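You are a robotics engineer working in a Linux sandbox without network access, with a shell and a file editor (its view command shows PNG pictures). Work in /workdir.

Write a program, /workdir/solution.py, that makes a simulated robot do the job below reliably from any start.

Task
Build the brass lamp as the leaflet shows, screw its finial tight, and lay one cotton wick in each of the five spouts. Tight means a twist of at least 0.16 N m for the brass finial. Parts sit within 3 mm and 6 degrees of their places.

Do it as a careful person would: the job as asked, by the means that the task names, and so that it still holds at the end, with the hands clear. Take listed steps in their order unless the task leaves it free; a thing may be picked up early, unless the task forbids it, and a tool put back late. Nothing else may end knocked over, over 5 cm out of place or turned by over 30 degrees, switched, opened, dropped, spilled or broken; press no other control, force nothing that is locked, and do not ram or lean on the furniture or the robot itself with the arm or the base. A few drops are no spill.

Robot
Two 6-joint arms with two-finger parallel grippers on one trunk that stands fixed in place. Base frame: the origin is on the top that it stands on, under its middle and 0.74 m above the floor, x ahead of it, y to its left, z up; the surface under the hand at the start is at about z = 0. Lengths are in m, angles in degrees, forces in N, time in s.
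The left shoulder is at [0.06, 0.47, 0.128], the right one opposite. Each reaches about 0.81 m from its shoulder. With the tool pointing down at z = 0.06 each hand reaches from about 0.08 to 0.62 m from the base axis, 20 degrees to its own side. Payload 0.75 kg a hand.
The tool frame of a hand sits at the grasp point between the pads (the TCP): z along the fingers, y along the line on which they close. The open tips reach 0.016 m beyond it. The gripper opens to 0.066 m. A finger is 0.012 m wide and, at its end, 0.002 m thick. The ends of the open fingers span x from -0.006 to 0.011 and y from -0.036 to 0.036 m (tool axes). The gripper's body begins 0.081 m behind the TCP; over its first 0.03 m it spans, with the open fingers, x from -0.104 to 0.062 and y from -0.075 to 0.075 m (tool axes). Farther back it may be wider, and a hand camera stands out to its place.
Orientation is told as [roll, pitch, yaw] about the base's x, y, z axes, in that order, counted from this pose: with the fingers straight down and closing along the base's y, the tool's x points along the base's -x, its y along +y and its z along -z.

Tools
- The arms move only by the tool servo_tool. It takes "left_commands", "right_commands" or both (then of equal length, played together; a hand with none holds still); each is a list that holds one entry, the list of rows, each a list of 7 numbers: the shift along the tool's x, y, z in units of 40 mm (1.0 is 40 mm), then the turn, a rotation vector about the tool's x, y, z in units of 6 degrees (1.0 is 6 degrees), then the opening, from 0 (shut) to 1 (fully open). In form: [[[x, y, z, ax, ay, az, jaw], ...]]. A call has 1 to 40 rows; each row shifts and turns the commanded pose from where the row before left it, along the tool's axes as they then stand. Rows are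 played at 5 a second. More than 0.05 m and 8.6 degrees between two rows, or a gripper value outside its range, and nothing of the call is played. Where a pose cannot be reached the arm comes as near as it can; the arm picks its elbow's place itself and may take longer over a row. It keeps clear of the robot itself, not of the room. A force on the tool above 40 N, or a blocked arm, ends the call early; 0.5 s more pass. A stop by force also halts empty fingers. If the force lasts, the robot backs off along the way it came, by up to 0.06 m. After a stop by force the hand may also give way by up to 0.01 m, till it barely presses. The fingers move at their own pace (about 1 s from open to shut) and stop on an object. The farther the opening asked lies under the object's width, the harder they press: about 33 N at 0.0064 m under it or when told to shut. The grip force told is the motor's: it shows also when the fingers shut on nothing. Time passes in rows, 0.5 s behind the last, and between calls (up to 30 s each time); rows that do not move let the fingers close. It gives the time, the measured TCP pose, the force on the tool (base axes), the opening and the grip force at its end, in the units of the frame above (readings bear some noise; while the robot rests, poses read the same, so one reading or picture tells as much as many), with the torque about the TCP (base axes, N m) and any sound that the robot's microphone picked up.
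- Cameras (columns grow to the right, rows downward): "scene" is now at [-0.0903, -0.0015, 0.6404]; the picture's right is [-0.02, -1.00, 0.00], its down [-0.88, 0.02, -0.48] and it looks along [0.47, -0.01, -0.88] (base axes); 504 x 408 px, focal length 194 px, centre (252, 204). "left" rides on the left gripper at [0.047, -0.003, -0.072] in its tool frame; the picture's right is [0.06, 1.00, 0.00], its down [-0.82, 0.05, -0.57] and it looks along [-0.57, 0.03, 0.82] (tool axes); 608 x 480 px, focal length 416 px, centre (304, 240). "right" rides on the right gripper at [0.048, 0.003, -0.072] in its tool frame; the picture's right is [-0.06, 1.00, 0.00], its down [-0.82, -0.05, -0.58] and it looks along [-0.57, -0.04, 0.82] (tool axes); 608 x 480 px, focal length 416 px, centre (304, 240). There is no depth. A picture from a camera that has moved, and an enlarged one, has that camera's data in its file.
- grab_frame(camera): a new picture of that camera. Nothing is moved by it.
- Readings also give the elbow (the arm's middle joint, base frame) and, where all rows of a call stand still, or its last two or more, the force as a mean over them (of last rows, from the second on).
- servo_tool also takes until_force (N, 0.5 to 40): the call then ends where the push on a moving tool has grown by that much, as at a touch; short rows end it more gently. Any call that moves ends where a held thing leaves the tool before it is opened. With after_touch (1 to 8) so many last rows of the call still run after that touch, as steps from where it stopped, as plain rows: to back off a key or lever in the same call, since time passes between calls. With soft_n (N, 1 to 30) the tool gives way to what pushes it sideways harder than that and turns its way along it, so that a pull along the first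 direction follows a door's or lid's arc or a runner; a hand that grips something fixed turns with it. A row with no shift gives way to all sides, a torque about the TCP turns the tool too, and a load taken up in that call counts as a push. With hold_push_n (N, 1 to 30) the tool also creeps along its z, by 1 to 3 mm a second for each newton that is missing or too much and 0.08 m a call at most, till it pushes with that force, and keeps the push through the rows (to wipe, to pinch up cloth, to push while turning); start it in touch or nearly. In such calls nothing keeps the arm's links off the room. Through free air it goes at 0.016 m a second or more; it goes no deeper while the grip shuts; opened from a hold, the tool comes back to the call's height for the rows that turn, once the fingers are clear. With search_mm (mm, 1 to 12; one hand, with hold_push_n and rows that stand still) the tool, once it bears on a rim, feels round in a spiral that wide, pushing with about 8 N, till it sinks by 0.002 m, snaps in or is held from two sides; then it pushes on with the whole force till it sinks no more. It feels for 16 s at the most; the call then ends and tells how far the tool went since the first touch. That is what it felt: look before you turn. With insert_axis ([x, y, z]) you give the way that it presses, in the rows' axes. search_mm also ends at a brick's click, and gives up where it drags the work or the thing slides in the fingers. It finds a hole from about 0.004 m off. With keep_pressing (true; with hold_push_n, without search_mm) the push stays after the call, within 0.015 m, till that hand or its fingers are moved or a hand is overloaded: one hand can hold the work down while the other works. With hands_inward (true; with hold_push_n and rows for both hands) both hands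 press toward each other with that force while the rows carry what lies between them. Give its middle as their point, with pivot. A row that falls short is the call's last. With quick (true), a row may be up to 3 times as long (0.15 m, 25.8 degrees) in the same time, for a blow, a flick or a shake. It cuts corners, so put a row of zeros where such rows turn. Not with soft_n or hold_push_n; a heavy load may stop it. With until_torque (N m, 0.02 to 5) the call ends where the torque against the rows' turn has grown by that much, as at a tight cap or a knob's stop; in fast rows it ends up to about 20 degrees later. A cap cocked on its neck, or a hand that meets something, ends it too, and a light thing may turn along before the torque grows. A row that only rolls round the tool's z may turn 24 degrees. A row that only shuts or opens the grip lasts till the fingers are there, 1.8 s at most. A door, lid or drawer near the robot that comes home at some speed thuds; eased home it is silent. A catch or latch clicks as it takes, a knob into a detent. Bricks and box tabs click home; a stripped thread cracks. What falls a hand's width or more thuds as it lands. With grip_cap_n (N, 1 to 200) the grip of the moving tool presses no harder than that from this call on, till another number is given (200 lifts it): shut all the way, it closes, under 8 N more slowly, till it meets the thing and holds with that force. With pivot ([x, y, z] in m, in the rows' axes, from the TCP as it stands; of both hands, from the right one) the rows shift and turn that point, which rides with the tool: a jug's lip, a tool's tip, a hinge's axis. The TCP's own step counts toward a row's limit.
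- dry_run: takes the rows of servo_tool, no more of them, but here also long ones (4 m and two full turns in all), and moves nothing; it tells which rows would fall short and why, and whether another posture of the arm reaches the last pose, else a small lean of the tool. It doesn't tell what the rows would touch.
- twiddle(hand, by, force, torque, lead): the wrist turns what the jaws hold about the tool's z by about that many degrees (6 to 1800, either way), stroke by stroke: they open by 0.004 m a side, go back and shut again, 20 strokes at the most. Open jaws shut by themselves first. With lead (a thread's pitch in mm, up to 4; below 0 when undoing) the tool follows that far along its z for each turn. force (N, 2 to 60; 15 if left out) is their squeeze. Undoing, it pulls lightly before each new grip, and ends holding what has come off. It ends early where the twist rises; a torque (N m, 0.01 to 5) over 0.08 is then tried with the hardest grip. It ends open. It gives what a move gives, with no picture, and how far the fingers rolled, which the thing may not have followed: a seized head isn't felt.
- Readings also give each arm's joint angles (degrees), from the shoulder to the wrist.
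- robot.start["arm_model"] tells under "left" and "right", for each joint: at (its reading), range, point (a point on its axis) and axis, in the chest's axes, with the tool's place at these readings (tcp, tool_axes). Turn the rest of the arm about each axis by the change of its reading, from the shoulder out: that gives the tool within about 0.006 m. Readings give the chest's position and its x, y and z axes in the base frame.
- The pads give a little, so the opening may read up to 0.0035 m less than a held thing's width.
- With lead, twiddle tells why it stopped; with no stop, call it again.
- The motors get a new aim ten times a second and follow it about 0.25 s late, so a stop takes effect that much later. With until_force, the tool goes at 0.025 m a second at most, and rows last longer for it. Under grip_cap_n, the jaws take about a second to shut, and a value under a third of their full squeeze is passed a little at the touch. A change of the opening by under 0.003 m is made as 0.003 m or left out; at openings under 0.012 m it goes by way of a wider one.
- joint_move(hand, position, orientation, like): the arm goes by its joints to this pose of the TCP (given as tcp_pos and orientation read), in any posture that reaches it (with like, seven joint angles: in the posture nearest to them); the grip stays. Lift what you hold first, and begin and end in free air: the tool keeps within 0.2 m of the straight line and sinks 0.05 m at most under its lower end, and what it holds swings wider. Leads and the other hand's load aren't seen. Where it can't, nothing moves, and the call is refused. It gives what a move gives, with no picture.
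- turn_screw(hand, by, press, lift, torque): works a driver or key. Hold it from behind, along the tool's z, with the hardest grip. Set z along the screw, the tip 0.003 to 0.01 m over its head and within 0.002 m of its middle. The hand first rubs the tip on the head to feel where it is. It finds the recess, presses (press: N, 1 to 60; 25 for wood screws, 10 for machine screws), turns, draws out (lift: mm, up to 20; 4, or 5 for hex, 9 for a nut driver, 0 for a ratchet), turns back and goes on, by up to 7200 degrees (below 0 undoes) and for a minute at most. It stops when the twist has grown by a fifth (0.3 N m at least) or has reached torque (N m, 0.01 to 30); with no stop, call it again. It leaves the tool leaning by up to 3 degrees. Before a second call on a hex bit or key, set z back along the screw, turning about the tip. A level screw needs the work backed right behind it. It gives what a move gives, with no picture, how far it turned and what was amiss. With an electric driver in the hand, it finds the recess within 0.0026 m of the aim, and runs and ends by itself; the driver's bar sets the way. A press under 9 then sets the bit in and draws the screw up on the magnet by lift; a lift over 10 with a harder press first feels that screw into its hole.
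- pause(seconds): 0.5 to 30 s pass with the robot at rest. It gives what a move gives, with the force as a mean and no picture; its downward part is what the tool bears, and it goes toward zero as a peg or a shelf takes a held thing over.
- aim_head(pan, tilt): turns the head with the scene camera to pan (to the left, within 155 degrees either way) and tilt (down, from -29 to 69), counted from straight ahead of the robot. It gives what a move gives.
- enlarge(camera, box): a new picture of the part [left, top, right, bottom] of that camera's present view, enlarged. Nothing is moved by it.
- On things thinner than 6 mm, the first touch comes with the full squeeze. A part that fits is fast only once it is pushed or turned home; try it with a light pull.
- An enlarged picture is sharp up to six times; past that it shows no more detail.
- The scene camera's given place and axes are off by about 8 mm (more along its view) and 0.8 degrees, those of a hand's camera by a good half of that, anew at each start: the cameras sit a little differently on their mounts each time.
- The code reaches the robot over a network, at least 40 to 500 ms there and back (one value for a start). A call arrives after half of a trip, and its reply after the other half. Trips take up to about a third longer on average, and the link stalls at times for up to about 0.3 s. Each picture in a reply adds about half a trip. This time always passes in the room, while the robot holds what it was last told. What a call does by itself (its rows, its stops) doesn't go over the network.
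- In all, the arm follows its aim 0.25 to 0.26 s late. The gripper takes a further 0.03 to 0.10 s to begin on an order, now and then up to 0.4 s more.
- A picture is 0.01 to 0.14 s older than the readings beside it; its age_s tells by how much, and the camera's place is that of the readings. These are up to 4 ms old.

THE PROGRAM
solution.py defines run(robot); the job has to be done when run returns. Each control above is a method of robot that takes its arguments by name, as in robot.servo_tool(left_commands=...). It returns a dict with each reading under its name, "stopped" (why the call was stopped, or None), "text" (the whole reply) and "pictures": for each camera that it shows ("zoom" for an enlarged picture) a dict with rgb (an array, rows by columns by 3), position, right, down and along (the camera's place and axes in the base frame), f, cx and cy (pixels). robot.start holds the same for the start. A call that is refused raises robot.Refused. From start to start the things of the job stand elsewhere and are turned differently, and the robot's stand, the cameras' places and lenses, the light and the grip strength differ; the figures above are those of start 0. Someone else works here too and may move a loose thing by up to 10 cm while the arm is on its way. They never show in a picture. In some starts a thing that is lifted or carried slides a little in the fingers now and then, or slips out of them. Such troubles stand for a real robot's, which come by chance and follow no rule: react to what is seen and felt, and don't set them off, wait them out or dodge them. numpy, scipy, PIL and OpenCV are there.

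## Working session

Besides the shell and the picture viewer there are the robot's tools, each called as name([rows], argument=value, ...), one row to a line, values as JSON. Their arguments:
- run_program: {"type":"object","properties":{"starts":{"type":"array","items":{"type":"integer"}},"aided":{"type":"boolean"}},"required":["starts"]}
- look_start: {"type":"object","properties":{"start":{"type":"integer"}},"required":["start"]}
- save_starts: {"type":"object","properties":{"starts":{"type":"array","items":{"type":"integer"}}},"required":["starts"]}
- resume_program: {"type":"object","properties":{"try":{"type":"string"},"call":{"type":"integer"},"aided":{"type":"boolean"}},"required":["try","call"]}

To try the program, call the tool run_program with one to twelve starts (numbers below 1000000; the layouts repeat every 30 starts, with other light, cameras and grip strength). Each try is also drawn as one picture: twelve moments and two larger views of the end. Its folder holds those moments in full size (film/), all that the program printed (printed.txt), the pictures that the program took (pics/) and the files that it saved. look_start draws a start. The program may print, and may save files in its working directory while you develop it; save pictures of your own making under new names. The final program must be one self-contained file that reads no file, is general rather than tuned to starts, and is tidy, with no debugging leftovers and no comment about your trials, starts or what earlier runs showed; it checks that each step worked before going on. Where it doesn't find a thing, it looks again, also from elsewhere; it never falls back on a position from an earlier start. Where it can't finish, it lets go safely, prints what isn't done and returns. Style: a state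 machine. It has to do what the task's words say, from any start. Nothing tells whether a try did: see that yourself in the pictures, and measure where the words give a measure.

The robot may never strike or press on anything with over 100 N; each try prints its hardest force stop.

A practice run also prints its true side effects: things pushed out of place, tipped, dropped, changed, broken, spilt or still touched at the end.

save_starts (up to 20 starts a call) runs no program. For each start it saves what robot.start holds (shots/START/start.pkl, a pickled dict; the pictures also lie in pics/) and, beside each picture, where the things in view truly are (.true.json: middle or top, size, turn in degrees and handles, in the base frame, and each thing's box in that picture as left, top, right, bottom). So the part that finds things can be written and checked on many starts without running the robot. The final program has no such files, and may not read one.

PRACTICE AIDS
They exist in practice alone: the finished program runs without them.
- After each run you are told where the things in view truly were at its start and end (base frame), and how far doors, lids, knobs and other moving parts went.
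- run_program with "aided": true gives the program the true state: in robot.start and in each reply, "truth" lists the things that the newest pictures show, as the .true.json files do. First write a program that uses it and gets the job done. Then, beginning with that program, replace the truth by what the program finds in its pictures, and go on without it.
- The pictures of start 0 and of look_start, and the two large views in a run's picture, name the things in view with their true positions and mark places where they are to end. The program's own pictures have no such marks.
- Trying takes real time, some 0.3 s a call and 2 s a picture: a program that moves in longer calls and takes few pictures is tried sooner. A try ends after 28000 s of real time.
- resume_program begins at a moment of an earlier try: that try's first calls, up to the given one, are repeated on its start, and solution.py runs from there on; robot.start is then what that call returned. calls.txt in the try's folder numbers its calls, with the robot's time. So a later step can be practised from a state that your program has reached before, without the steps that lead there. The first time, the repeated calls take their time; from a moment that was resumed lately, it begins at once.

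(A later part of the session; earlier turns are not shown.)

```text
[472   838]      settle [-0.6  -0.45 -4.17]
[473   840]      settle [-0.83 -0.36 -0.28]
[474   841]      settle [-0.44 -1.14  0.52]
[475   842]      settle [-0.28  0.16 -0.16]
[478   845] STATE choose
[478   845] plan wick lay_wick right 4.97 tilt 70.00 goal [-19.86   2.36 203.9 ] [ 64.   6. 125. -25.  43.  85.] [62. 29. 52. -3. 76. 77.]
[478   845] STATE pick
[480   851] close look [  0.51 -34.86   0.  ] 0.14
[480   851] close look [1.6  0.32 0.  ] 0.14
[482   855]      settle [ 1.25 -1.01 -0.3 ]
[483   856]      settle [ 1.54 -0.63 -0.69]
[484   857]      settle [1.63 0.28 0.5 ]
[485   859] closed 6.00 6.40 25.80
[486   860] STATE lay_wick
[488   864] dish 0.47 128 [-0.38 -0.31 -0.09] [ 0.22 -0.08  0.36] [ 0.25 -0.51 -0.33]
[488   864] held wick 0.49 7 [-0.08 -0.01  2.11]
[489   867]      settle [-1.18  0.01  1.19]
[490   868]      settle [-1.54 -1.17  1.58]
[491   869]      settle [-0.77 -0.    2.38]
[492   871]      settle [ 0.32 -0.11  0.78]
[495   873] STATE choose
[495   873] plan wick lay_wick right 4.23 tilt 65.00 goal [ -8.39 -18.16 203.9 ] [ 64.   1. 133. -35.  39.  93.] [57. 30. 49.  3. 85. -6.]
[495   873] STATE pick
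[497   881] close look [2.17 0.7  0.  ] 0.17
[499   884]      settle [ 0.51 -0.47 -0.16]
[500   886] closed 6.00 6.40 26.70
[501   888] STATE lay_wick
[503   892] dish 0.54 128 [-0.21  0.48  0.36] [ 0.04 -0.16  0.12] [-0.19 -1.19 -0.46]
[503   892] held wick 0.63 14 [0.04 0.01 2.5 ]
[504   894]      settle [-1.12 -1.38  1.86]
[505   896]      settle [-1.38 -0.95  0.55]
[506   897]      settle [-0.13 -0.    0.13]
[509   900] STATE choose
[509   900] STATE inspect
[512   908] dish 0.97 285 [-0.18  1.54 -0.83] [ 0.21 -0.41  0.  ] [-0.07 -0.21 -0.44]
[512   908]   wick score 0.84
[512   908]   wick score 0.84
[512   908]   wick score 0.80
[512   908]   wick score 0.78
[512   908]   wick score 0.71
[512   908]   wick off [-0.14 -2.01  0.16] 1.49
[512   908]   wick off [-0.11  0.19  0.35] 0.20
[512   908]   wick off [-0.01  0.1   0.92] 1.49
[512   908]   wick off [0.01 0.01 1.52] 1.49
[512   908]   wick off [ 0.01 -0.98  1.12] 1.49
[512   908] STATE finish
The lamp is built.
[514   915] STATE end

start 42: the program ran to its end; ended at 963 s after 537 calls; force stops 0; side effects: none; picture: runs/017_start42/film.png
truly, at the start (base frame, m): brass lamp foot middle [0.327, 0.028, 0.12], turned 90.0 degrees; brass bell piece middle [0.386, 0.23, 0.028], turned 46.0 degrees; brass large collar middle [0.212, 0.168, 0.018], turned 90.0 degrees; brass vase piece middle [0.419, 0.145, 0.035], turned 93.0 degrees; brass small collar middle [0.182, 0.284, 0.018], turned -34.0 degrees; brass stem bead middle [0.252, 0.228, 0.022], turned 31.0 degrees; brass flared piece middle [0.188, 0.006, 0.025], turned -44.0 degrees; brass top sleeve middle [0.167, 0.085, 0.021], turned 70.0 degrees; brass oil dish middle [0.355, -0.156, 0.025], turned -80.0 degrees; brass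 finial middle [0.312, 0.129, 0.024], turned -155.0 degrees; red work board middle [0.302, 0.028, 0.01], turned -90.0 degrees; brass lamp leaflet middle [0.568, 0.044, 0.133], turned -92.0 degrees; orange t-shirt middle [0.58, -0.401, 0.036], its own corners (two of the hem, then the upper outer ends) [[0.659, -0.396, 0.005], [0.587, -0.405, 0.005], [0.531, -0.303, 0.005], [0.635, -0.478, 0.005]], the middle of its top edge [0.496, -0.378, 0.009], 20% lying open; laundry tub middle [0.583, -0.392, 0.035], turned -90.0 degrees
truly, at the end (base frame, m): brass lamp foot middle [0.327, 0.028, 0.12], turned 90.0 degrees; brass bell piece middle [0.327, 0.027, 0.06], turned 12.0 degrees; brass large collar middle [0.327, 0.028, 0.081], turned 81.0 degrees; brass vase piece middle [0.327, 0.027, 0.109], turned 68.0 degrees; brass small collar middle [0.327, 0.028, 0.137], turned 4.0 degrees; brass top sleeve middle [0.327, 0.028, 0.209], turned 87.0 degrees; brass oil dish middle [0.328, 0.023, 0.2], turned -79.0 degrees; cotton wick middle [0.347, 0.068, 0.208], turned -115.0 degrees; cotton wick middle [0.374, 0.022, 0.208], turned -6.0 degrees; cotton wick middle [0.294, 0.059, 0.208], turned 137.0 degrees; cotton wick middle [0.338, -0.018, 0.208], turned 97.0 degrees; cotton wick middle [0.287, 0.004, 0.208], turned 29.0 degrees; brass finial middle [0.327, 0.028, 0.249], turned 68.0 degrees; orange t-shirt middle [0.58, -0.401, 0.036], its own corners (two of the hem, then the upper outer ends) [[0.659, -0.396, 0.005], [0.587, -0.405, 0.005], [0.531, -0.303, 0.005], [0.635, -0.478, 0.005]], the middle of its top edge [0.496, -0.378, 0.009], 20% lying open; laundry tub middle [0.583, -0.392, 0.035], turned -90.0 degrees; shallow tiffin tin middle [0.332, -0.672, 0.023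], turned 90.0 degrees
truly, parts that move: light switch rocker turns from -7 (shut) to 7 (open) degrees: 7 at the start, 7 to 7 on the way, 7 at the end
 6.00 6.40 25.20
[486   862] STATE lay_wick
[489   871] dish 0.68 88 [ 0.61 -0.19  0.62] [-0.1  -0.24 -0.34] [ 1.66 -0.91  0.  ]
[489   871] held wick 0.82 10 [-0.36  0.01  0.02]
[490   873]      settle [0.64 1.17 2.63]
[491   874]      settle [0.07 1.   2.96]
[492   876]      settle [0.19 0.14 1.46]
[493   877]      settle [-1.88  0.9   3.65]
[494   878]      settle [-1.76  0.88  3.44]
[495   879]      settle [-2.43  0.73  1.84]
[496   880]      settle [-2.51  1.12  1.04]
[497   882]      settle [-2.57  1.54  0.67]
[498   883]      settle [-2.68  1.56  0.08]
[499   884]      settle [-2.62  1.41  0.17]
[500   885]      settle [-2.42  1.32  0.15]
[503   888] STATE choose
[503   888] plan wick lay_wick right 3.37 tilt 75.00 goal [  3.85 -19.63 203.9 ] [ 71.   4. 126. -22.  45.  83.] [ 62.  31.  48.  -7.  90. -43.]
[503   888] STATE pick
[506   902] close look [0.18 0.42 0.  ] 0.05
[508   906]      settle [ 0.12 -1.85 -1.36]
[509   907]      settle [-0.26 -1.02  0.22]
[510   909] closed 6.20 6.40 16.90
[511   910] STATE lay_wick
[513   915] dish 0.46 130 [ 0.14 -0.89  0.35] [-0.19 -0.06  1.18] [ 2.37 -0.87  0.43]
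[513   915] held wick 0.66 14 [0.12 0.   0.17]
[514   918]      settle [0.34 0.41 1.58]
[515   919]      settle [-0.45  0.48  1.1 ]
[516   920]      settle [-0.32  0.39  1.29]
[517   921]      settle [-0.21  0.2   1.27]
[520   924] STATE choose
[520   924] plan wick lay_wick right 3.11 tilt 75.00 goal [-17.48  -9.73 203.9 ] [ 68.  -1. 133. -23.  43.  82.] [63. 30. 48.  3. 90. 35.]
[520   924] STATE pick
[522   933] close look [-0.13  0.47  0.  ] 0.37
[524   936]      settle [-0.1   0.06 -0.44]
[525   938] closed 6.00 6.40 24.80
[526   939] STATE lay_wick
[528   944] dish 0.50 142 [-2.39  0.63  0.06] [ 0.39  0.03 -0.14] [ 3.41 -1.51  0.93]
[528   944] held wick 0.66 14 [-0.11 -0.   -0.51]
[529   946]      settle [ 0.33 -0.28  1.27]
[530   947]      settle [ 0.31 -0.08  0.77]
[533   950] STATE choose
[533   950] STATE inspect
[536   958] dish 0.95 284 [ 1.09 -0.33  0.73] [ 0.23 -0.51 -0.06] [ 0.18 -2.01 -2.07]
[536   958]   wick score 0.83
[536   958]   wick score 0.83
[536   958]   wick score 0.81
[536   958]   wick score 0.76
[536   958]   wick score 0.71
[536   958]   wick off [0.01 1.73 1.3 ] 4.43
[536   958]   wick off [-0.16 -1.41 -0.66] 0.35
[536   958]   wick off [-0.13 -0.29  0.19] 1.49
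[536   958]   wick off [0.01 0.99 1.01] 1.49
[536   958]   wick off [-0.16 -0.98 -1.41] 0.35
[536   958] STATE finish
The lamp is built.
[537   963] STATE end

start 45: the program ran to its end; ended at 892 s after 496 calls; force stops 0; side effects: none; picture: runs/017_start45/film.png
truly, at the start (base frame, m): brass lamp foot middle [0.377, -0.022, 0.12], turned 90.0 degrees; brass bell piece middle [0.326, 0.246, 0.028], turned -91.0 degrees; brass large collar middle [0.198, 0.111, 0.013], turned -85.0 degrees; brass vase piece middle [0.465, 0.09, 0.035], turned -64.0 degrees; brass small collar middle [0.253, 0.258, 0.018], turned -105.0 degrees; brass stem bead middle [0.379, 0.171, 0.022], turned -15.0 degrees; brass flared piece middle [0.392, 0.112, 0.025], turned -64.0 degrees; brass top sleeve middle [0.163, -0.006, 0.009], turned 47.0 degrees; brass oil dish middle [0.402, -0.172, 0.025], turned 177.0 degrees; brass finial middle [0.232, -0.076, 0.024], turned 8.0 degrees; red work board middle [0.352, -0.022, 0.01], turned -90.0 degrees; brass lamp leaflet middle [0.613, 0.001, 0.133], turned -88.0 degrees
truly, at the end (base frame, m): brass lamp foot middle [0.376, -0.022, 0.12], turned 90.0 degrees; brass bell piece middle [0.376, -0.023, 0.06], turned -151.0 degrees; brass large collar middle [0.377, -0.023, 0.081], turned -28.0 degrees; brass vase piece middle [0.376, -0.023, 0.109], turned -88.0 degrees; brass small collar middle [0.377, -0.023, 0.137], turned -175.0 degrees; brass top sleeve middle [0.376, -0.023, 0.209], turned 26.0 degrees; brass oil dish middle [0.372, -0.024, 0.2], turned -162.0 degrees; cotton wick middle [0.404, 0.015, 0.208], turned -125.0 degrees; cotton wick middle [0.349, 0.014, 0.208], turned 126.0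 degrees; cotton wick middle [0.42, -0.037, 0.208], turned -17.0 degrees; cotton wick middle [0.332, -0.038, 0.208], turned 19.0 degrees; cotton wick middle [0.377, -0.069, 0.208], turned 91.0 degrees; brass finial middle [0.376, -0.022, 0.249], turned -100.0 degrees; orange t-shirt middle [0.63, -0.451, 0.036], its own corners (two of the hem, then the upper outer ends) [[0.709, -0.446, 0.005], [0.637, -0.455, 0.005], [0.581, -0.353, 0.005], [0.685, -0.528, 0.005]], the middle of its top edge [0.546, -0.428, 0.009], 20% lying open; laundry tub middle [0.633, -0.442, 0.035], turned -90.0 degrees; shallow tiffin tin middle [0.382, -0.722, 0.023], turned 90.0 degrees
eld wick 0.50 14 [ 0.   -0.   -0.13]
[448   796]      settle [ 0.01 -0.19  0.38]
[449   797]      settle [ 0.03 -0.37  0.48]
[452   800] STATE choose
[452   800] plan wick lay_wick right 4.59 tilt 85.00 goal [ 19.18  -5.65 203.9 ] [ 50.  10. 116.   5.  59.  49.] [49. 28. 53.  4. 80. 65.]
[452   800] STATE pick
[454   809] close look [-0.6   0.55  0.  ] 179.93
[456   812]      settle [-0.36  0.12 -0.23]
[457   815] closed 6.30 6.40 17.70
[458   816] STATE lay_wick
[460   821] dish 0.63 101 [ 1.12  0.26 -0.19] [-0.1  -0.41  0.11] [-1.65 -0.3  -0.66]
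[460   821] held wick 0.69 14 [ 0.22 -0.02 -0.04]
[461   824]      settle [ 0.07 -1.37  2.47]
[462   825]      settle [-0.42 -0.25 -1.93]
[463   826]      settle [-0.38 -0.11  0.99]
[466   829] STATE choose
[466   829] plan wick lay_wick right 2.04 tilt 75.00 goal [-18.84  -6.7  203.9 ] [ 55.   1. 131. -19.  43.  70.] [55. 26. 55.  5. 90. 40.]
[466   829] STATE pick
[468   835] close look [-0.82  0.83  0.  ] 0.11
[470   838]      settle [-0.81 -0.52  0.22]
[471   840] closed 6.30 6.40 17.30
[472   842] STATE lay_wick
[474   847] dish 0.47 128 [-0.21  0.18  0.82] [ 0.1  -0.25  0.21] [-0.65  0.07 -0.52]
[474   847] held wick 0.58 14 [-0.24 -0.02 -0.77]
[475   849]      settle [ 0.72 -0.89  0.83]
[476   850]      settle [-0.31  0.36  1.52]
[477   852]      settle [ 0.1  -0.25 -0.59]
[480   855] STATE choose
[480   855] plan wick lay_wick right 2.23 tilt 75.00 goal [  0.55 -19.99 203.9 ] [ 51.  -4. 136. -18.  41.  66.] [ 54.  26.  55.  -4.  90. -38.]
[480   855] STATE pick
[482   860] close look [-0.44  0.98  0.  ] 0.03
[484   863]      settle [ 0.38 -0.25 -0.57]
[485   866] closed 6.30 6.40 17.10
[486   867] STATE lay_wick
[488   872] dish 0.61 118 [-0.22 -0.03  0.07] [ 0.02 -0.37 -0.48] [-0.89  0.06  0.08]
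[488   872] held wick 0.71 14 [-0.14 -0.01 -0.11]
[489   874]      settle [ 0.51 -0.57  0.98]
[490   876]      settle [ 0.5  -0.12  0.29]
[493   879] STATE choose
[493   879] STATE inspect
[495   886] dish 0.96 285 [ 0.42 -0.6  -1.58] [ 0.39 -0.4   0.09] [-1.63  0.01  0.13]
[495   886]   wick score 0.92
[495   886]   wick score 0.92
[495   886]   wick score 0.90
[495   886]   wick score 0.84
[495   886]   wick score 0.80
[495   886]   wick off [0.01 0.   1.52] 0.20
[495   886]   wick off [-0.02 -0.04  0.81] 0.20
[495   886]   wick off [0.01 0.84 1.6 ] 0.20
[495   886]   wick off [0.01 0.01 1.62] 1.49
[495   886]   wick off [-0.16 -0.11 -0.18] 1.52
[495   886] STATE finish
The lamp is built.
[496   892] STATE end

start 46: the program ran to its end; ended at 1025 s after 475 calls; force stops 0; side effects: none; picture: runs/017_start46/film.png
truly, at the start (base frame, m): brass lamp foot middle [0.277, 0.028, 0.12], turned 90.0 degrees; brass bell piece middle [0.308, 0.236, 0.028], turned 84.0 degrees; brass large collar middle [0.124, 0.044, 0.018], turned -47.0 degrees; brass vase piece middle [0.315, 0.144, 0.035], turned -57.0 degrees; brass small collar middle [0.196, 0.279, 0.018], turned -32.0 degrees; brass stem bead middle [0.134, 0.253, 0.022], turned -63.0 degrees; brass flared piece middle [0.227, 0.134, 0.025], turned 80.0 degrees; brass top sleeve middle [0.143, -0.022, 0.021], turned 83.0 degrees; brass oil dish middle [0.305, -0.157, 0.025], turned -80.0 degrees; cotton wick middle [0.167, -0.077, 0.023], turned 0.0 degrees; cotton wick middle [0.167, -0.112, 0.023], turned 0.0 degrees; cotton wick middle [0.167, -0.147, 0.023], turned 0.0 degrees; cotton wick middle [0.167, -0.217, 0.023], turned 0.0 degrees; brass finial middle [0.142,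 0.107, 0.024], turned -53.0 degrees; brass lamp leaflet middle [0.523, 0.058, 0.133], turned -92.0 degrees; red work board middle [0.252, 0.028, 0.01], turned -90.0 degrees
truly, at the end (base frame, m): brass lamp foot middle [0.277, 0.028, 0.12], turned 90.0 degrees; brass bell piece middle [0.277, 0.027, 0.06], turned 67.0 degrees; brass large collar middle [0.276, 0.028, 0.081], turned -50.0 degrees; brass vase piece middle [0.276, 0.028, 0.109], turned -76.0 degrees; brass top sleeve middle [0.277, 0.028, 0.209], turned 60.0 degrees; brass oil dish middle [0.281, 0.026, 0.2], turned -35.0 degrees; cotton wick middle [0.313, 0.056, 0.208], turned 37.0 degrees; cotton wick middle [0.264, 0.073, 0.208], turned -71.0 degrees; cotton wick middle [0.314, 0.003, 0.208], turned -35.0 degrees; cotton wick middle [0.231, 0.029, 0.208], turned 1.0 degrees; cotton wick middle [0.264, -0.014, 0.208], turned -108.0 degrees; brass finial middle [0.277, 0.028, 0.249], turned 25.0 degrees; orange t-shirt middle [0.53, -0.401, 0.036], its own corners (two of the hem, then the upper outer ends) [[0.609, -0.397, 0.005], [0.537, -0.405, 0.005], [0.481, -0.303, 0.005], [0.585, -0.478, 0.005]], the middle of its top edge [0.446, -0.378, 0.009], 20% lying open; laundry tub middle [0.533, -0.392, 0.035], turned -90.0 degrees; shallow tiffin tin middle [0.282, -0.672, 0.023], turned 90.0 degrees; brass lamp leaflet middle [0.523, 0.058, 0.133], turned -92.0 degrees
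 lay_wick
[429   926] dish 0.48 113 [ 0.4   1.88 -0.28] [-0.46 -0.54  0.12] [ 0.09 -0.35  0.  ]
[429   926] held wick 0.64 14 [-0.82 -0.04  1.68]
[430   929]      settle [-1.23 -1.1   1.7 ]
[431   931]      settle [-0.44 -0.61 -0.12]
[432   932]      settle [ 0.43 -1.43  1.06]
[433   934]      settle [-0.24  0.02 -0.54]
[436   937] STATE choose
[436   937] plan wick lay_wick right 2.42 tilt 80.00 goal [-20.    -0.11 203.9 ] [ 76.   1. 129. -12.  48. -92.] [  69.   28.   51.    5.   91. -106.]
[436   937] STATE pick
[438   944] close look [  3.87 -35.76   0.  ] 0.87
[438   944] close look [ 0.15 -0.92  0.  ] 0.61
[440   948]      settle [ 0.28 -0.79 -1.08]
[441   950]      settle [-0.69 -0.37 -0.83]
[442   952] closed 6.30 6.40 16.20
[443   954] STATE lay_wick
[445   958] dish 0.72 106 [-0.16 -0.16 -1.52] [ 0.13 -0.49 -0.06] [0.35 1.77 0.28]
[445   958] held wick 0.45 14 [ 0.11 -0.   -1.26]
[446   961]      settle [-0.01 -0.71  1.54]
[447   963]      settle [-0.55 -0.84  1.07]
[448   964]      settle [-0.89  0.34  1.3 ]
[449   966]      settle [-0.82  0.56  1.18]
[450   967]      settle [-0.74  0.39  1.13]
[453   971] STATE choose
[453   971] plan wick lay_wick right 1.74 tilt 75.00 goal [ -6.08 -19.05 203.9 ] [  58.    1.  130.   17.   57. -128.] [65. 27. 53.  2. 94. -4.]
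[453   971] STATE pick
[455   977] close look [-0.61 -0.22  0.  ] 179.51
[457   981]      settle [-1.86 -1.4  -0.74]
[458   983]      settle [1.12 1.28 1.41]
[459   984]      settle [-0.54 -1.76 -0.64]
[460   986]      settle [ 0.08 -0.61 -0.46]
[461   987] closed 6.30 6.40 13.00
[462   989] STATE lay_wick
[464   995] dish 0.70 125 [0.41 0.07 0.96] [ 0.1  -0.1   0.08] [ 0.01  1.61 -1.62]
[464   995] held wick 0.69 14 [-0.86 -0.04  1.1 ]
[465   997]      settle [-0.32 -0.95  1.67]
[466   999]      settle [-0.43 -0.87  0.96]
[467  1000]      settle [ 0.58 -0.62  1.16]
[468  1002]      settle [ 0.19 -0.31  0.47]
[471  1006] STATE choose
[471  1006] STATE inspect
[474  1016] dish 0.94 285 [ 0.53  0.2  -0.74] [-0.01 -0.65  0.08] [0.15 0.5  0.94]
[474  1016]   wick score 0.93
[474  1016]   wick score 0.92
[474  1016]   wick score 0.91
[474  1016]   wick score 0.83
[474  1016]   wick score 0.78
[474  1016]   wick off [ 0.01 -1.    1.01] 0.20
[474  1016]   wick off [-0.02 -1.54  0.83] 0.20
[474  1016]   wick off [-0.16 -0.03 -0.77] 0.35
[474  1016]   wick off [-0.2   0.57 -1.7 ] 0.35
[474  1016]   wick off [-0.16  0.42 -1.18] 0.35
[474  1016] STATE finish
The lamp is built.
[475  1025] STATE end

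start 47: the program ran to its end; ended at 899 s after 449 calls; force stops 0; side effects: none; picture: runs/017_start47/film.png
truly, at the start (base frame, m): brass lamp foot middle [0.277, 0.078, 0.12], turned 90.0 degrees; brass bell piece middle [0.377, 0.354, 0.028], turned 60.0 degrees; brass large collar middle [0.164, 0.176, 0.018], turned -98.0 degrees; brass vase piece middle [0.343, 0.182, 0.035], turned 126.0 degrees; brass small collar middle [0.132, 0.317, 0.018], turned -145.0 degrees; brass stem bead middle [0.202, 0.281, 0.022], turned 31.0 degrees; brass flared piece middle [0.173, 0.022, 0.025], turned -96.0 degrees; brass top sleeve middle [0.092, 0.004, 0.011], turned -83.0 degrees; brass oil dish middle [0.305, -0.087, 0.025], turned -179.0 degrees; cotton wick middle [0.167, -0.027, 0.023], turned 0.0 degrees; cotton wick middle [0.167, -0.062, 0.023], turned 0.0 degrees; cotton wick middle [0.167, -0.097, 0.023], turned 0.0 degrees; cotton wick middle [0.167, -0.132, 0.023], turned 0.0 degrees; cotton wick middle [0.167, -0.167, 0.023], turned 0.0 degrees; brass finial middle [0.089, 0.025, 0.014], turned -93.0 degrees; red work board middle [0.252, 0.078, 0.01], turned -90.0 degrees
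truly, at the end (base frame, m): brass lamp foot middle [0.277, 0.078, 0.12], turned 90.0 degrees; brass bell piece middle [0.277, 0.078, 0.06], turned 52.0 degrees; brass large collar middle [0.277, 0.079, 0.081], turned -67.0 degrees; brass vase piece middle [0.277, 0.079, 0.109], turned 119.0 degrees; brass small collar middle [0.277, 0.077, 0.137], turned 133.0 degrees; brass top sleeve middle [0.276, 0.078, 0.209], turned 2.0 degrees; brass oil dish middle [0.273, 0.075, 0.2], turned -149.0 degrees; cotton wick middle [0.295, 0.12, 0.208], turned 67.0 degrees; cotton wick middle [0.244, 0.108, 0.208], turned -41.0 degrees; cotton wick middle [0.323, 0.074, 0.208], turned -5.0 degrees; cotton wick middle [0.237, 0.056, 0.208], turned 32.0 degrees; cotton wick middle [0.288, 0.034, 0.208], turned -77.0 degrees; brass finial middle [0.277, 0.078, 0.249], turned 64.0 degrees; orange t-shirt middle [0.53, -0.351, 0.036], its own corners (two of the hem, then the upper outer ends) [[0.609, -0.347, 0.005], [0.537, -0.355, 0.005], [0.481, -0.253, 0.005], [0.585, -0.428, 0.005]], the middle of its top edge [0.446, -0.328, 0.009], 20% lying open; laundry tub middle [0.533, -0.342, 0.035], turned -90.0 degrees; shallow tiffin tin middle [0.282, -0.622, 0.023], turned 90.0 degrees
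0]      settle [ 0.12 -0.22  1.19]
[411   813] STATE choose
[411   813] plan wick lay_wick right 4.90 tilt 70.00 goal [  4.4  -19.51 203.9 ] [  62.   10.  118.   18.   62. -129.] [ 71.  27.  56. -12.  77. -36.]
[411   813] STATE pick
[413   822] close look [0.87 2.06 0.  ] 179.89
[415   825]      settle [-0.73 -0.04 -0.47]
[416   827] closed 6.20 6.40 18.80
[417   829] STATE lay_wick
[420   839] dish 0.49 129 [ 0.68 -0.33  0.08] [-0.37 -0.27 -0.74] [1.05 1.58 0.  ]
[420   839] held wick 0.68 14 [-0.39 -0.02  1.11]
[421   842]      settle [ 0.   -0.88  2.64]
[422   843]      settle [ 1.12 -0.96 -1.02]
[423   844]      settle [ 1.35 -0.01 -0.86]
[424   846]      settle [-0.81 -0.65  0.76]
[425   847]      settle [-0.1   0.37 -0.25]
[428   850] STATE choose
[428   850] STATE inspect
[431   858] dish 0.94 285 [ 0.96 -0.37 -0.24] [ 0.26 -0.4  -0.52] [-0.12  1.98 -1.37]
[431   858]   wick score 0.88
[431   858]   wick score 0.84
[431   858]   wick score 0.84
[431   858]   wick score 0.82
[431   858]   wick score 0.73
[431   858]   wick off [-0.16 -0.77  0.04] 1.52
[431   858]   wick off [-0.27  1.63 -2.06] 0.35
[431   858]   wick off [-0.08 -2.01  0.52] 1.49
[431   858]   wick off [-0.16  0.45 -0.92] 0.35
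[431   858]   wick off [0.01 0.32 1.21] 0.20
[431   858] STATE choose
[431   858] plan wick lay_wick left 1.50 tilt 85.00 goal [ 19.91  -1.85 203.9 ] [-59.  20.  64.   3.  93. 125.] [-59.  21.  63.   4.  93. 125.]
[431   858] STATE pick
[434   870] dish 0.77 152 [ 0.37 -0.8   0.82] [-0.24 -0.47 -0.3 ] [-0.12  1.98 -1.37]
[436   874]      settle [-0.3   0.6  -0.67]
[437   875] closed 6.00 6.40 24.90
[438   876] STATE lay_wick
[440   877] dish 0.68 124 [ 0.48 -0.12 -0.45] [-0.13 -0.73 -0.16] [ 0.07  1.04 -0.18]
[440   877] held wick 0.92 14 [-0.8   0.04  0.8 ]
[441   880]      settle [0.12 0.67 2.29]
[442   881]      settle [0.24 0.63 1.2 ]
[443   883]      settle [0.21 0.47 0.39]
[446   885] STATE choose
[446   885] STATE inspect
[448   894] dish 0.94 284 [ 0.44  1.08 -1.74] [ 0.27 -0.33 -0.47] [ 0.27  0.84 -0.04]
[448   894]   wick score 0.88
[448   894]   wick score 0.83
[448   894]   wick score 0.82
[448   894]   wick score 0.82
[448   894]   wick score 0.74
[448   894]   wick off [-0.16 -0.77  0.04] 1.52
[448   894]   wick off [-0.08 -2.01  0.52] 1.49
[448   894]   wick off [-0.16  0.71 -0.77] 0.35
[448   894]   wick off [-0.16  0.29 -1.41] 0.35
[448   894]   wick off [-0.08  0.21  0.52] 0.20
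[448   894] STATE finish
The lamp is built.
[449   899] STATE end

start 49: the program ran to its end; ended at 434 s after 171 calls; force stops 0; side effects: none; picture: runs/017_start49/film.png
truly, at the start (base frame, m): brass lamp foot middle [0.377, -0.022, 0.12], turned 90.0 degrees; brass bell piece middle [0.463, 0.247, 0.028], turned -154.0 degrees; brass large collar middle [0.223, 0.127, 0.018], turned 19.0 degrees; brass vase piece middle [0.475, 0.081, 0.035], turned 78.0 degrees; brass small collar middle [0.26, 0.249, 0.018], turned -101.0 degrees; brass stem bead middle [0.34, 0.238, 0.022], turned 9.0 degrees; brass flared piece middle [0.334, 0.114, 0.025], turned 66.0 degrees; brass top sleeve middle [0.214, 0.002, 0.021], turned -144.0 degrees; brass oil dish middle [0.405, -0.207, 0.025], turned -80.0 degrees; cotton wick middle [0.267, -0.267, 0.023], turned 0.0 degrees; brass finial middle [0.234, -0.05, 0.024], turned -19.0 degrees; red work board middle [0.352, -0.022, 0.01], turned -90.0 degrees; brass lamp leaflet middle [0.623, -0.049, 0.133], turned -87.0 degrees
truly, at the end (base frame, m): brass lamp foot middle [0.377, -0.022, 0.12], turned 90.0 degrees; brass bell piece middle [0.463, 0.247, 0.028], turned -154.0 degrees; brass large collar middle [0.223, 0.127, 0.018], turned 19.0 degrees; brass vase piece middle [0.475, 0.081, 0.035], turned 78.0 degrees; brass small collar middle [0.26, 0.249, 0.018], turned -101.0 degrees; brass stem bead middle [0.34, 0.238, 0.022], turned 9.0 degrees; brass flared piece middle [0.334, 0.114, 0.025], turned 66.0 degrees; brass top sleeve middle [0.214, 0.002, 0.021], turned -144.0 degrees; brass oil dish middle [0.405, -0.207, 0.025], turned -80.0 degrees; cotton wick middle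 [0.267, -0.127, 0.023], turned 0.0 degrees; cotton wick middle [0.267, -0.162, 0.023], turned 0.0 degrees; cotton wick middle [0.267, -0.197, 0.023], turned 0.0 degrees; cotton wick middle [0.267, -0.232, 0.023], turned 0.0 degrees; cotton wick middle [0.267, -0.267, 0.023], turned 0.0 degrees; brass finial middle [0.234, -0.05, 0.024], turned -19.0 degrees; orange t-shirt middle [0.63, -0.451, 0.036], its own corners (two of the hem, then the upper outer ends) [[0.709, -0.447, 0.005], [0.637, -0.455, 0.005], [0.581, -0.353, 0.005], [0.685, -0.528, 0.005]], the middle of its top edge [0.546, -0.428, 0.009], 20% lying open
98 [ 0.16  0.54  0.35 -1.04  0.89  6.96]
[145   366] cal 6 0.92 [ 0.17  0.46  0.42 -1.03  0.84  7.02]
[147   372] cal 7 0.84 [ 0.18  0.42  0.44 -1.06  0.83  7.04]
[147   372] calibrated right [2.28 1.24 0.92 0.89 1.9  0.57 1.05] [ 0.19  0.17  0.65 -1.09  0.81  7.09] [17.74 16.6   2.19] [-0.13 -0.3   0.19] [-7.86 -2.19  1.8 ]
Setback: the right arm's views of the board don't agree
[147   372] STATE recover
[149   376] STATE survey
[153   380] foot again 0.74 80 [-0.02  0.05 -0.08]
[153   380]    foot [388.29  -8.    28.  ] 0.00 0.00
[153   380]    oil dish [ 415.87 -188.09   24.26] 0.53 0.98
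[153   380]    large collar [234.03 140.25  17.54] 0.12 1.05
[153   380]    vase piece [486.83  95.13  34.45] 0.06 1.02
[153   380]    bell piece [474.79 261.95  28.  ] 0.22 1.02
[153   380]    flared piece [345.41 127.71  24.55] 0.09 1.01
[153   380]    top sleeve [225.34  14.92  20.83] 0.06 0.98
[153   380]    stem bead [351.45 252.45  21.95] 0.08 0.98
[153   380]    small collar [270.99 262.96  17.63] 0.26 0.96
[153   380]    finial [245.48 -36.41  23.52] 90.61 0.84
[153   380]    wick [ 278.51 -113.77   23.2 ] 90.00 0.00
[153   380]    wick [ 278.27 -148.68   23.2 ] 90.00 0.00
[153   380]    wick [ 278.45 -183.58   23.2 ] 90.00 0.00
[153   380]    wick [ 278.72 -218.5    23.2 ] 90.00 0.00
[153   380]    wick [ 278.43 -253.4    23.2 ] 90.00 0.00
[153   380] STATE calibrate_arms
[155   390] cal 1 0.84 [-1.43 -0.17 -0.14  0.91 -1.34  2.22]
[157   394] cal 2 0.78 [-1.35  0.05 -0.29 -0.84  1.55  3.59]
[159   398] cal 3 0.81 [-0.25 -0.14  0.33 -0.9   1.5   5.96]
[161   404] cal 4 1.00 [ 0.18  0.25  0.17 -0.97  1.2   6.99]
[163   408] cal 5 0.97 [ 0.14  0.61  0.28 -0.97  0.92  6.92]
[166   420] cal 6 0.95 [ 0.12  0.72  0.22 -0.99  0.93  6.9 ]
[168   426] cal 7 0.87 [ 0.18  0.58  0.39 -1.07  0.81  7.01]
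[168   426] calibrated right [1.27 1.46 0.5  1.11 1.36 0.48 0.83] [ 0.19  0.3   0.63 -1.11  0.79  7.06] [17.49 16.79  1.95] [-0.11 -0.33  0.19] [-7.73 -2.08  1.89]
Setback: the right arm's views of the board don't agree
[168   426] STATE recover
[170   430] STATE finish
Not done: the bell piece isn't on the lamp; the large collar isn't on the lamp; the vase piece isn't on the lamp; the small collar isn't on the lamp; the stem bead isn't on the lamp; the flared piece isn't on the lamp; the oil dish isn't on the lamp; the top sleeve isn't on the lamp; the finial isn't on the lamp; the finial wasn't felt to be tight; 5 of the spouts have no wick in place.
[171   434] STATE end

start 50: the program ran to its end; ended at 891 s after 435 calls; force stops 0; side effects: none; picture: runs/017_start50/film.png
truly, at the start (base frame, m): brass lamp foot middle [0.26, -0.017, 0.12], turned -179.0 degrees; brass bell piece middle [0.381, 0.228, 0.028], turned -91.0 degrees; brass large collar middle [0.162, 0.118, 0.018], turned 90.0 degrees; brass vase piece middle [0.364, 0.084, 0.035], turned -154.0 degrees; brass small collar middle [0.189, 0.252, 0.018], turned 176.0 degrees; brass stem bead middle [0.252, 0.203, 0.022], turned 90.0 degrees; brass flared piece middle [0.23, 0.106, 0.025], turned -160.0 degrees; brass top sleeve middle [0.117, -0.094, 0.021], turned -70.0 degrees; brass oil dish middle [0.305, -0.207, 0.025], turned -80.0 degrees; cotton wick middle [0.167, -0.127, 0.023], turned 0.0 degrees; cotton wick middle [0.167, -0.162, 0.023], turned 0.0 degrees; cotton wick middle [0.167, -0.197, 0.023], turned 0.0 degrees; cotton wick middle [0.167, -0.232, 0.023], turned 0.0 degrees; cotton wick middle [0.167, -0.267, 0.023], turned 0.0 degrees; brass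 finial middle [0.126, 0.053, 0.024], turned -31.0 degrees; brass lamp leaflet middle [0.518, -0.018, 0.133], turned -90.0 degrees
truly, at the end (base frame, m): brass lamp foot middle [0.26, -0.016, 0.12], turned -179.0 degrees; brass bell piece middle [0.26, -0.017, 0.06], turned -129.0 degrees; brass large collar middle [0.26, -0.016, 0.081], turned 112.0 degrees; brass vase piece middle [0.26, -0.016, 0.109], turned 175.0 degrees; brass flared piece middle [0.26, -0.016, 0.175], turned -170.0 degrees; brass top sleeve middle [0.26, -0.016, 0.209], turned -94.0 degrees; brass oil dish middle [0.264, -0.019, 0.2], turned -35.0 degrees; cotton wick middle [0.297, 0.011, 0.208], turned 37.0 degrees; cotton wick middle [0.244, 0.025, 0.208], turned 109.0 degrees; cotton wick middle [0.298, -0.043, 0.208], turned -35.0 degrees; cotton wick middle [0.216, -0.018, 0.208], turned 1.0 degrees; cotton wick middle [0.247, -0.06, 0.208], turned -106.0 degrees; brass finial middle [0.26, -0.016, 0.249], turned 11.0 degrees; orange t-shirt middle [0.53, -0.451, 0.036], its own corners (two of the hem, then the upper outer ends) [[0.609, -0.447, 0.005], [0.537, -0.455, 0.005], [0.481, -0.353, 0.005], [0.585, -0.528, 0.005]], the middle of its top edge [0.446, -0.428, 0.009], 20% lying open; laundry tub middle [0.533, -0.442, 0.035], turned -90.0 degrees; door lever middle [0.672, 0.711, 0.281], turned to -0.0 degrees (shut 0.0, open 40.0)
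truly, parts that move: door lever turns from 0 (shut) to 40 (open) degrees: -0 at the start, -0 to -0 on the way, -0 at the end
0.52 -0.42  0.75]
[387   784]      settle [ 0.22 -0.45  1.62]
[388   786]      settle [ 0.29 -0.16 -1.64]
[389   787]      settle [-0.3   0.23 -0.17]
[392   790] STATE choose
[392   790] plan wick lay_wick right 1.71 tilt 95.00 goal [ 16.31 -11.57 203.9 ] [ 72.  -1. 131.  -1.  48.  78.] [ 66.  29.  51. -10. 102. 100.]
[392   790] STATE pick
[394   798] close look [ 0.14 -0.68  0.  ] 179.90
[396   802]      settle [-0.28  0.17  0.36]
[397   804] closed 6.10 6.40 17.20
[398   806] STATE lay_wick
[400   810] dish 0.83 102 [ 1.14  1.56 -1.83] [ 0.03 -0.08 -0.19] [ 0.86 -1.75  0.92]
[400   810] held wick 0.17 7 [-0.    0.    0.01]
[401   813]      settle [-1.1  -0.72  0.25]
[402   815]      settle [-0.67  0.14  0.65]
[405   818] STATE choose
[405   818] plan wick lay_wick right 1.34 tilt 85.00 goal [-20.    -0.22 203.9 ] [ 67.  -6. 137.  -1.  46.  74.] [ 67.  26.  54.  10. 100.  69.]
[405   818] STATE pick
[407   825] close look [ 1.03 -0.57  0.  ] 0.08
[409   830]      settle [ 0.07 -0.71 -0.69]
[410   832] closed 6.00 6.40 27.80
[411   834] STATE lay_wick
[413   838] dish 0.65 121 [-0.19  0.11  0.34] [ 0.03 -0.03  1.61] [ 1.89 -0.31 -0.87]
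[413   838] held wick 0.81 14 [-0.24 -0.02  1.32]
[414   841]      settle [ 0.77 -0.84  0.6 ]
[415   843]      settle [ 0.73 -0.17  3.49]
[416   844]      settle [0.42 0.   0.24]
[419   848] STATE choose
[419   848] plan wick lay_wick right 1.63 tilt 80.00 goal [ -5.97 -19.09 203.9 ] [  55.   -8.  140.   16.   53. -129.] [64. 19. 66.  5. 95. -7.]
[419   848] STATE pick
[421   855] close look [-1.54 -1.24  0.  ] 180.00
[423   860]      settle [-0.47 -1.03 -0.49]
[424   862] closed 6.10 6.40 16.60
[425   864] STATE lay_wick
[427   869] dish 0.70 129 [-0.36  1.19  0.23] [-0.13 -0.27 -0.69] [ 1.73 -1.5  -0.55]
[427   869] held wick 0.51 14 [-0.51 -0.05  2.18]
[428   872]      settle [-0.33 -0.16 -0.55]
[429   873]      settle [-0.5  -0.39  0.24]
[432   877] STATE choose
[432   877] STATE inspect
[434   882] dish 0.92 287 [-0.19  0.98 -0.36] [ 0.35 -0.52 -0.01] [ 0.75 -0.1  -0.28]
[434   882]   wick score 0.93
[434   882]   wick score 0.91
[434   882]   wick score 0.90
[434   882]   wick score 0.88
[434   882]   wick score 0.76
[434   882]   wick off [-0.16  1.5  -0.48] 0.35
[434   882]   wick off [-0.1  -0.9   0.41] 0.20
[434   882]   wick off [ 0.   -0.51  0.97] 0.20
[434   882]   wick off [-0.17  1.93 -0.14] 0.35
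[434   882]   wick off [-0.13 -0.2   0.23] 0.20
[434   882] STATE finish
The lamp is built.
[435   891] STATE end

start 51: the program ran to its end; ended at 1096 s after 502 calls; force stops 0; side effects: none; picture: runs/017_start51/film.png
truly, at the start (base frame, m): brass lamp foot middle [0.377, -0.022, 0.12], turned 90.0 degrees; brass bell piece middle [0.473, 0.258, 0.028], turned -136.0 degrees; brass large collar middle [0.239, 0.084, 0.018], turned 116.0 degrees; brass vase piece middle [0.425, 0.134, 0.035], turned -140.0 degrees; brass small collar middle [0.232, 0.19, 0.018], turned -4.0 degrees; brass stem bead middle [0.381, 0.24, 0.022], turned -97.0 degrees; brass flared piece middle [0.352, 0.116, 0.025], turned 90.0 degrees; brass top sleeve middle [0.165, -0.149, 0.009], turned 20.0 degrees; brass oil dish middle [0.405, -0.206, 0.025], turned -80.0 degrees; cotton wick middle [0.267, -0.127, 0.023], turned 0.0 degrees; cotton wick middle [0.267, -0.162, 0.023], turned 0.0 degrees; cotton wick middle [0.267, -0.197, 0.023], turned 0.0 degrees; cotton wick middle [0.267, -0.232, 0.023], turned 0.0 degrees; cotton wick middle [0.267, -0.267, 0.023], turned 0.0 degrees; brass finial middle [0.268, -0.073, 0.024], turned 177.0 degrees; red work board middle [0.352, -0.022, 0.01], turned -90.0 degrees
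truly, at the end (base frame, m): brass lamp foot middle [0.375, -0.024, 0.12], turned 90.0 degrees; brass bell piece middle [0.374, -0.024, 0.06], turned 167.0 degrees; brass large collar middle [0.374, -0.024, 0.081], turned 72.0 degrees; brass vase piece middle [0.375, -0.024, 0.109], turned -133.0 degrees; brass small collar middle [0.374, -0.024, 0.137], turned 59.0 degrees; brass flared piece middle [0.375, -0.025, 0.175], turned 171.0 degrees; brass top sleeve middle [0.374, -0.025, 0.209], turned 47.0 degrees; brass oil dish middle [0.377, -0.028, 0.2], turned -55.0 degrees; cotton wick middle [0.374, 0.021, 0.208], turned -92.0 degrees; cotton wick middle [0.419, -0.012, 0.208], turned 19.0 degrees; cotton wick middle [0.332, -0.008, 0.208], turned -20.0 degrees; cotton wick middle [0.4, -0.062, 0.208], turned 124.0 degrees; cotton wick middle [0.345, -0.059, 0.208], turned 53.0 degrees; brass finial middle [0.375, -0.024, 0.249], turned 151.0 degrees; orange t-shirt middle [0.63, -0.451, 0.036], its own corners (two of the hem, then the upper outer ends) [[0.709, -0.446, 0.005], [0.637, -0.455, 0.005], [0.581, -0.353, 0.005], [0.685, -0.528, 0.005]], the middle of its top edge [0.546, -0.428, 0.009], 20% lying open; laundry tub middle [0.633, -0.442, 0.035], turned -90.0 degrees
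0. 49.  0. 91. 85.]
[453   972] STATE pick
[455   986] close look [-0.79  0.65  0.  ] 0.04
[457   990]      settle [ 0.4  -3.03 -1.76]
[458   992]      settle [ 0.13 -2.47 -0.65]
[459   994]      settle [ 0.23 -1.4  -1.34]
[460   995]      settle [0.19 0.91 0.24]
[461   997] closed 6.00 6.40 25.50
[462   999] STATE lay_wick
[464  1004] dish 0.49 117 [-1.61 -0.91 -0.42] [ 0.01 -0.   -0.82] [-0.01  1.13 -1.71]
[464  1004] held wick 0.67 14 [-0.41  0.   -1.03]
[465  1007]      settle [-0.79  0.17  0.95]
[466  1008]      settle [ 0.01 -0.17  1.65]
[467  1010]      settle [ 0.04 -0.12  1.19]
[470  1014] STATE choose
[470  1014] plan wick lay_wick right 2.84 tilt 75.00 goal [ 11.38 -16.45 203.9 ] [ 55.  -1. 132. -15.  42.  73.] [ 49.  29.  51.   6.  90. -73.]
[470  1014] STATE pick
[472  1020] close look [ -0.4  -34.38   0.  ] 0.02
[472  1020] close look [0.23 0.6  0.  ] 0.06
[474  1025]      settle [-0.81 -0.4   0.38]
[475  1028] closed 6.30 6.40 17.30
[476  1030] STATE lay_wick
[478  1036] dish 0.54 110 [-0.64 -1.07  1.48] [-0.23 -0.5   0.2 ] [-1.41  0.83 -2.12]
[478  1036] held wick 0.64 14 [-0.47 -0.    0.17]
[479  1039]      settle [0.1  0.21 1.98]
[480  1041]      settle [ 0.34 -1.39  2.33]
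[481  1043]      settle [ 0.44 -0.55 -0.35]
[484  1047] STATE choose
[484  1047] plan wick lay_wick right 1.79 tilt 75.00 goal [-12.13 -15.9  203.9 ] [ 50.  -5. 137. -15.  40.  69.] [54. 27. 52.  3. 95.  7.]
[484  1047] STATE pick
[486  1054] close look [-0.37  1.    0.  ] 0.08
[488  1059]      settle [-0.09  0.42 -1.18]
[489  1060]      settle [-0.51 -1.36 -0.76]
[490  1063] closed 6.30 6.40 16.90
[491  1065] STATE lay_wick
[493  1070] dish 0.71 119 [ 0.41 -0.01 -1.2 ] [-0.65 -0.31 -1.2 ] [-2.09 -0.07 -0.27]
[493  1070] held wick 0.72 14 [-0.84 -0.   -0.51]
[494  1073]      settle [-1.05  0.01  2.44]
[495  1075]      settle [-0.76  0.14  1.32]
[496  1076]      settle [-0.06 -0.17  0.91]
[499  1081] STATE choose
[499  1081] STATE inspect
[501  1087] dish 0.94 287 [-0.01 -0.71 -0.04] [ 0.26 -0.48  0.35] [-2.54  0.74 -1.22]
[501  1087]   wick score 0.93
[501  1087]   wick score 0.89
[501  1087]   wick score 0.89
[501  1087]   wick score 0.84
[501  1087]   wick score 0.77
[501  1087]   wick off [-0.03 -1.62  0.8 ] 0.20
[501  1087]   wick off [-0.16 -1.    0.02] 0.35
[501  1087]   wick off [-0.17  1.61 -0.78] 0.35
[501  1087]   wick off [-0.15 -0.5   0.12] 0.20
[501  1087]   wick off [-0.04 -1.2   0.74] 1.49
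[501  1087] STATE finish
The lamp is built.
[502  1096] STATE end
```

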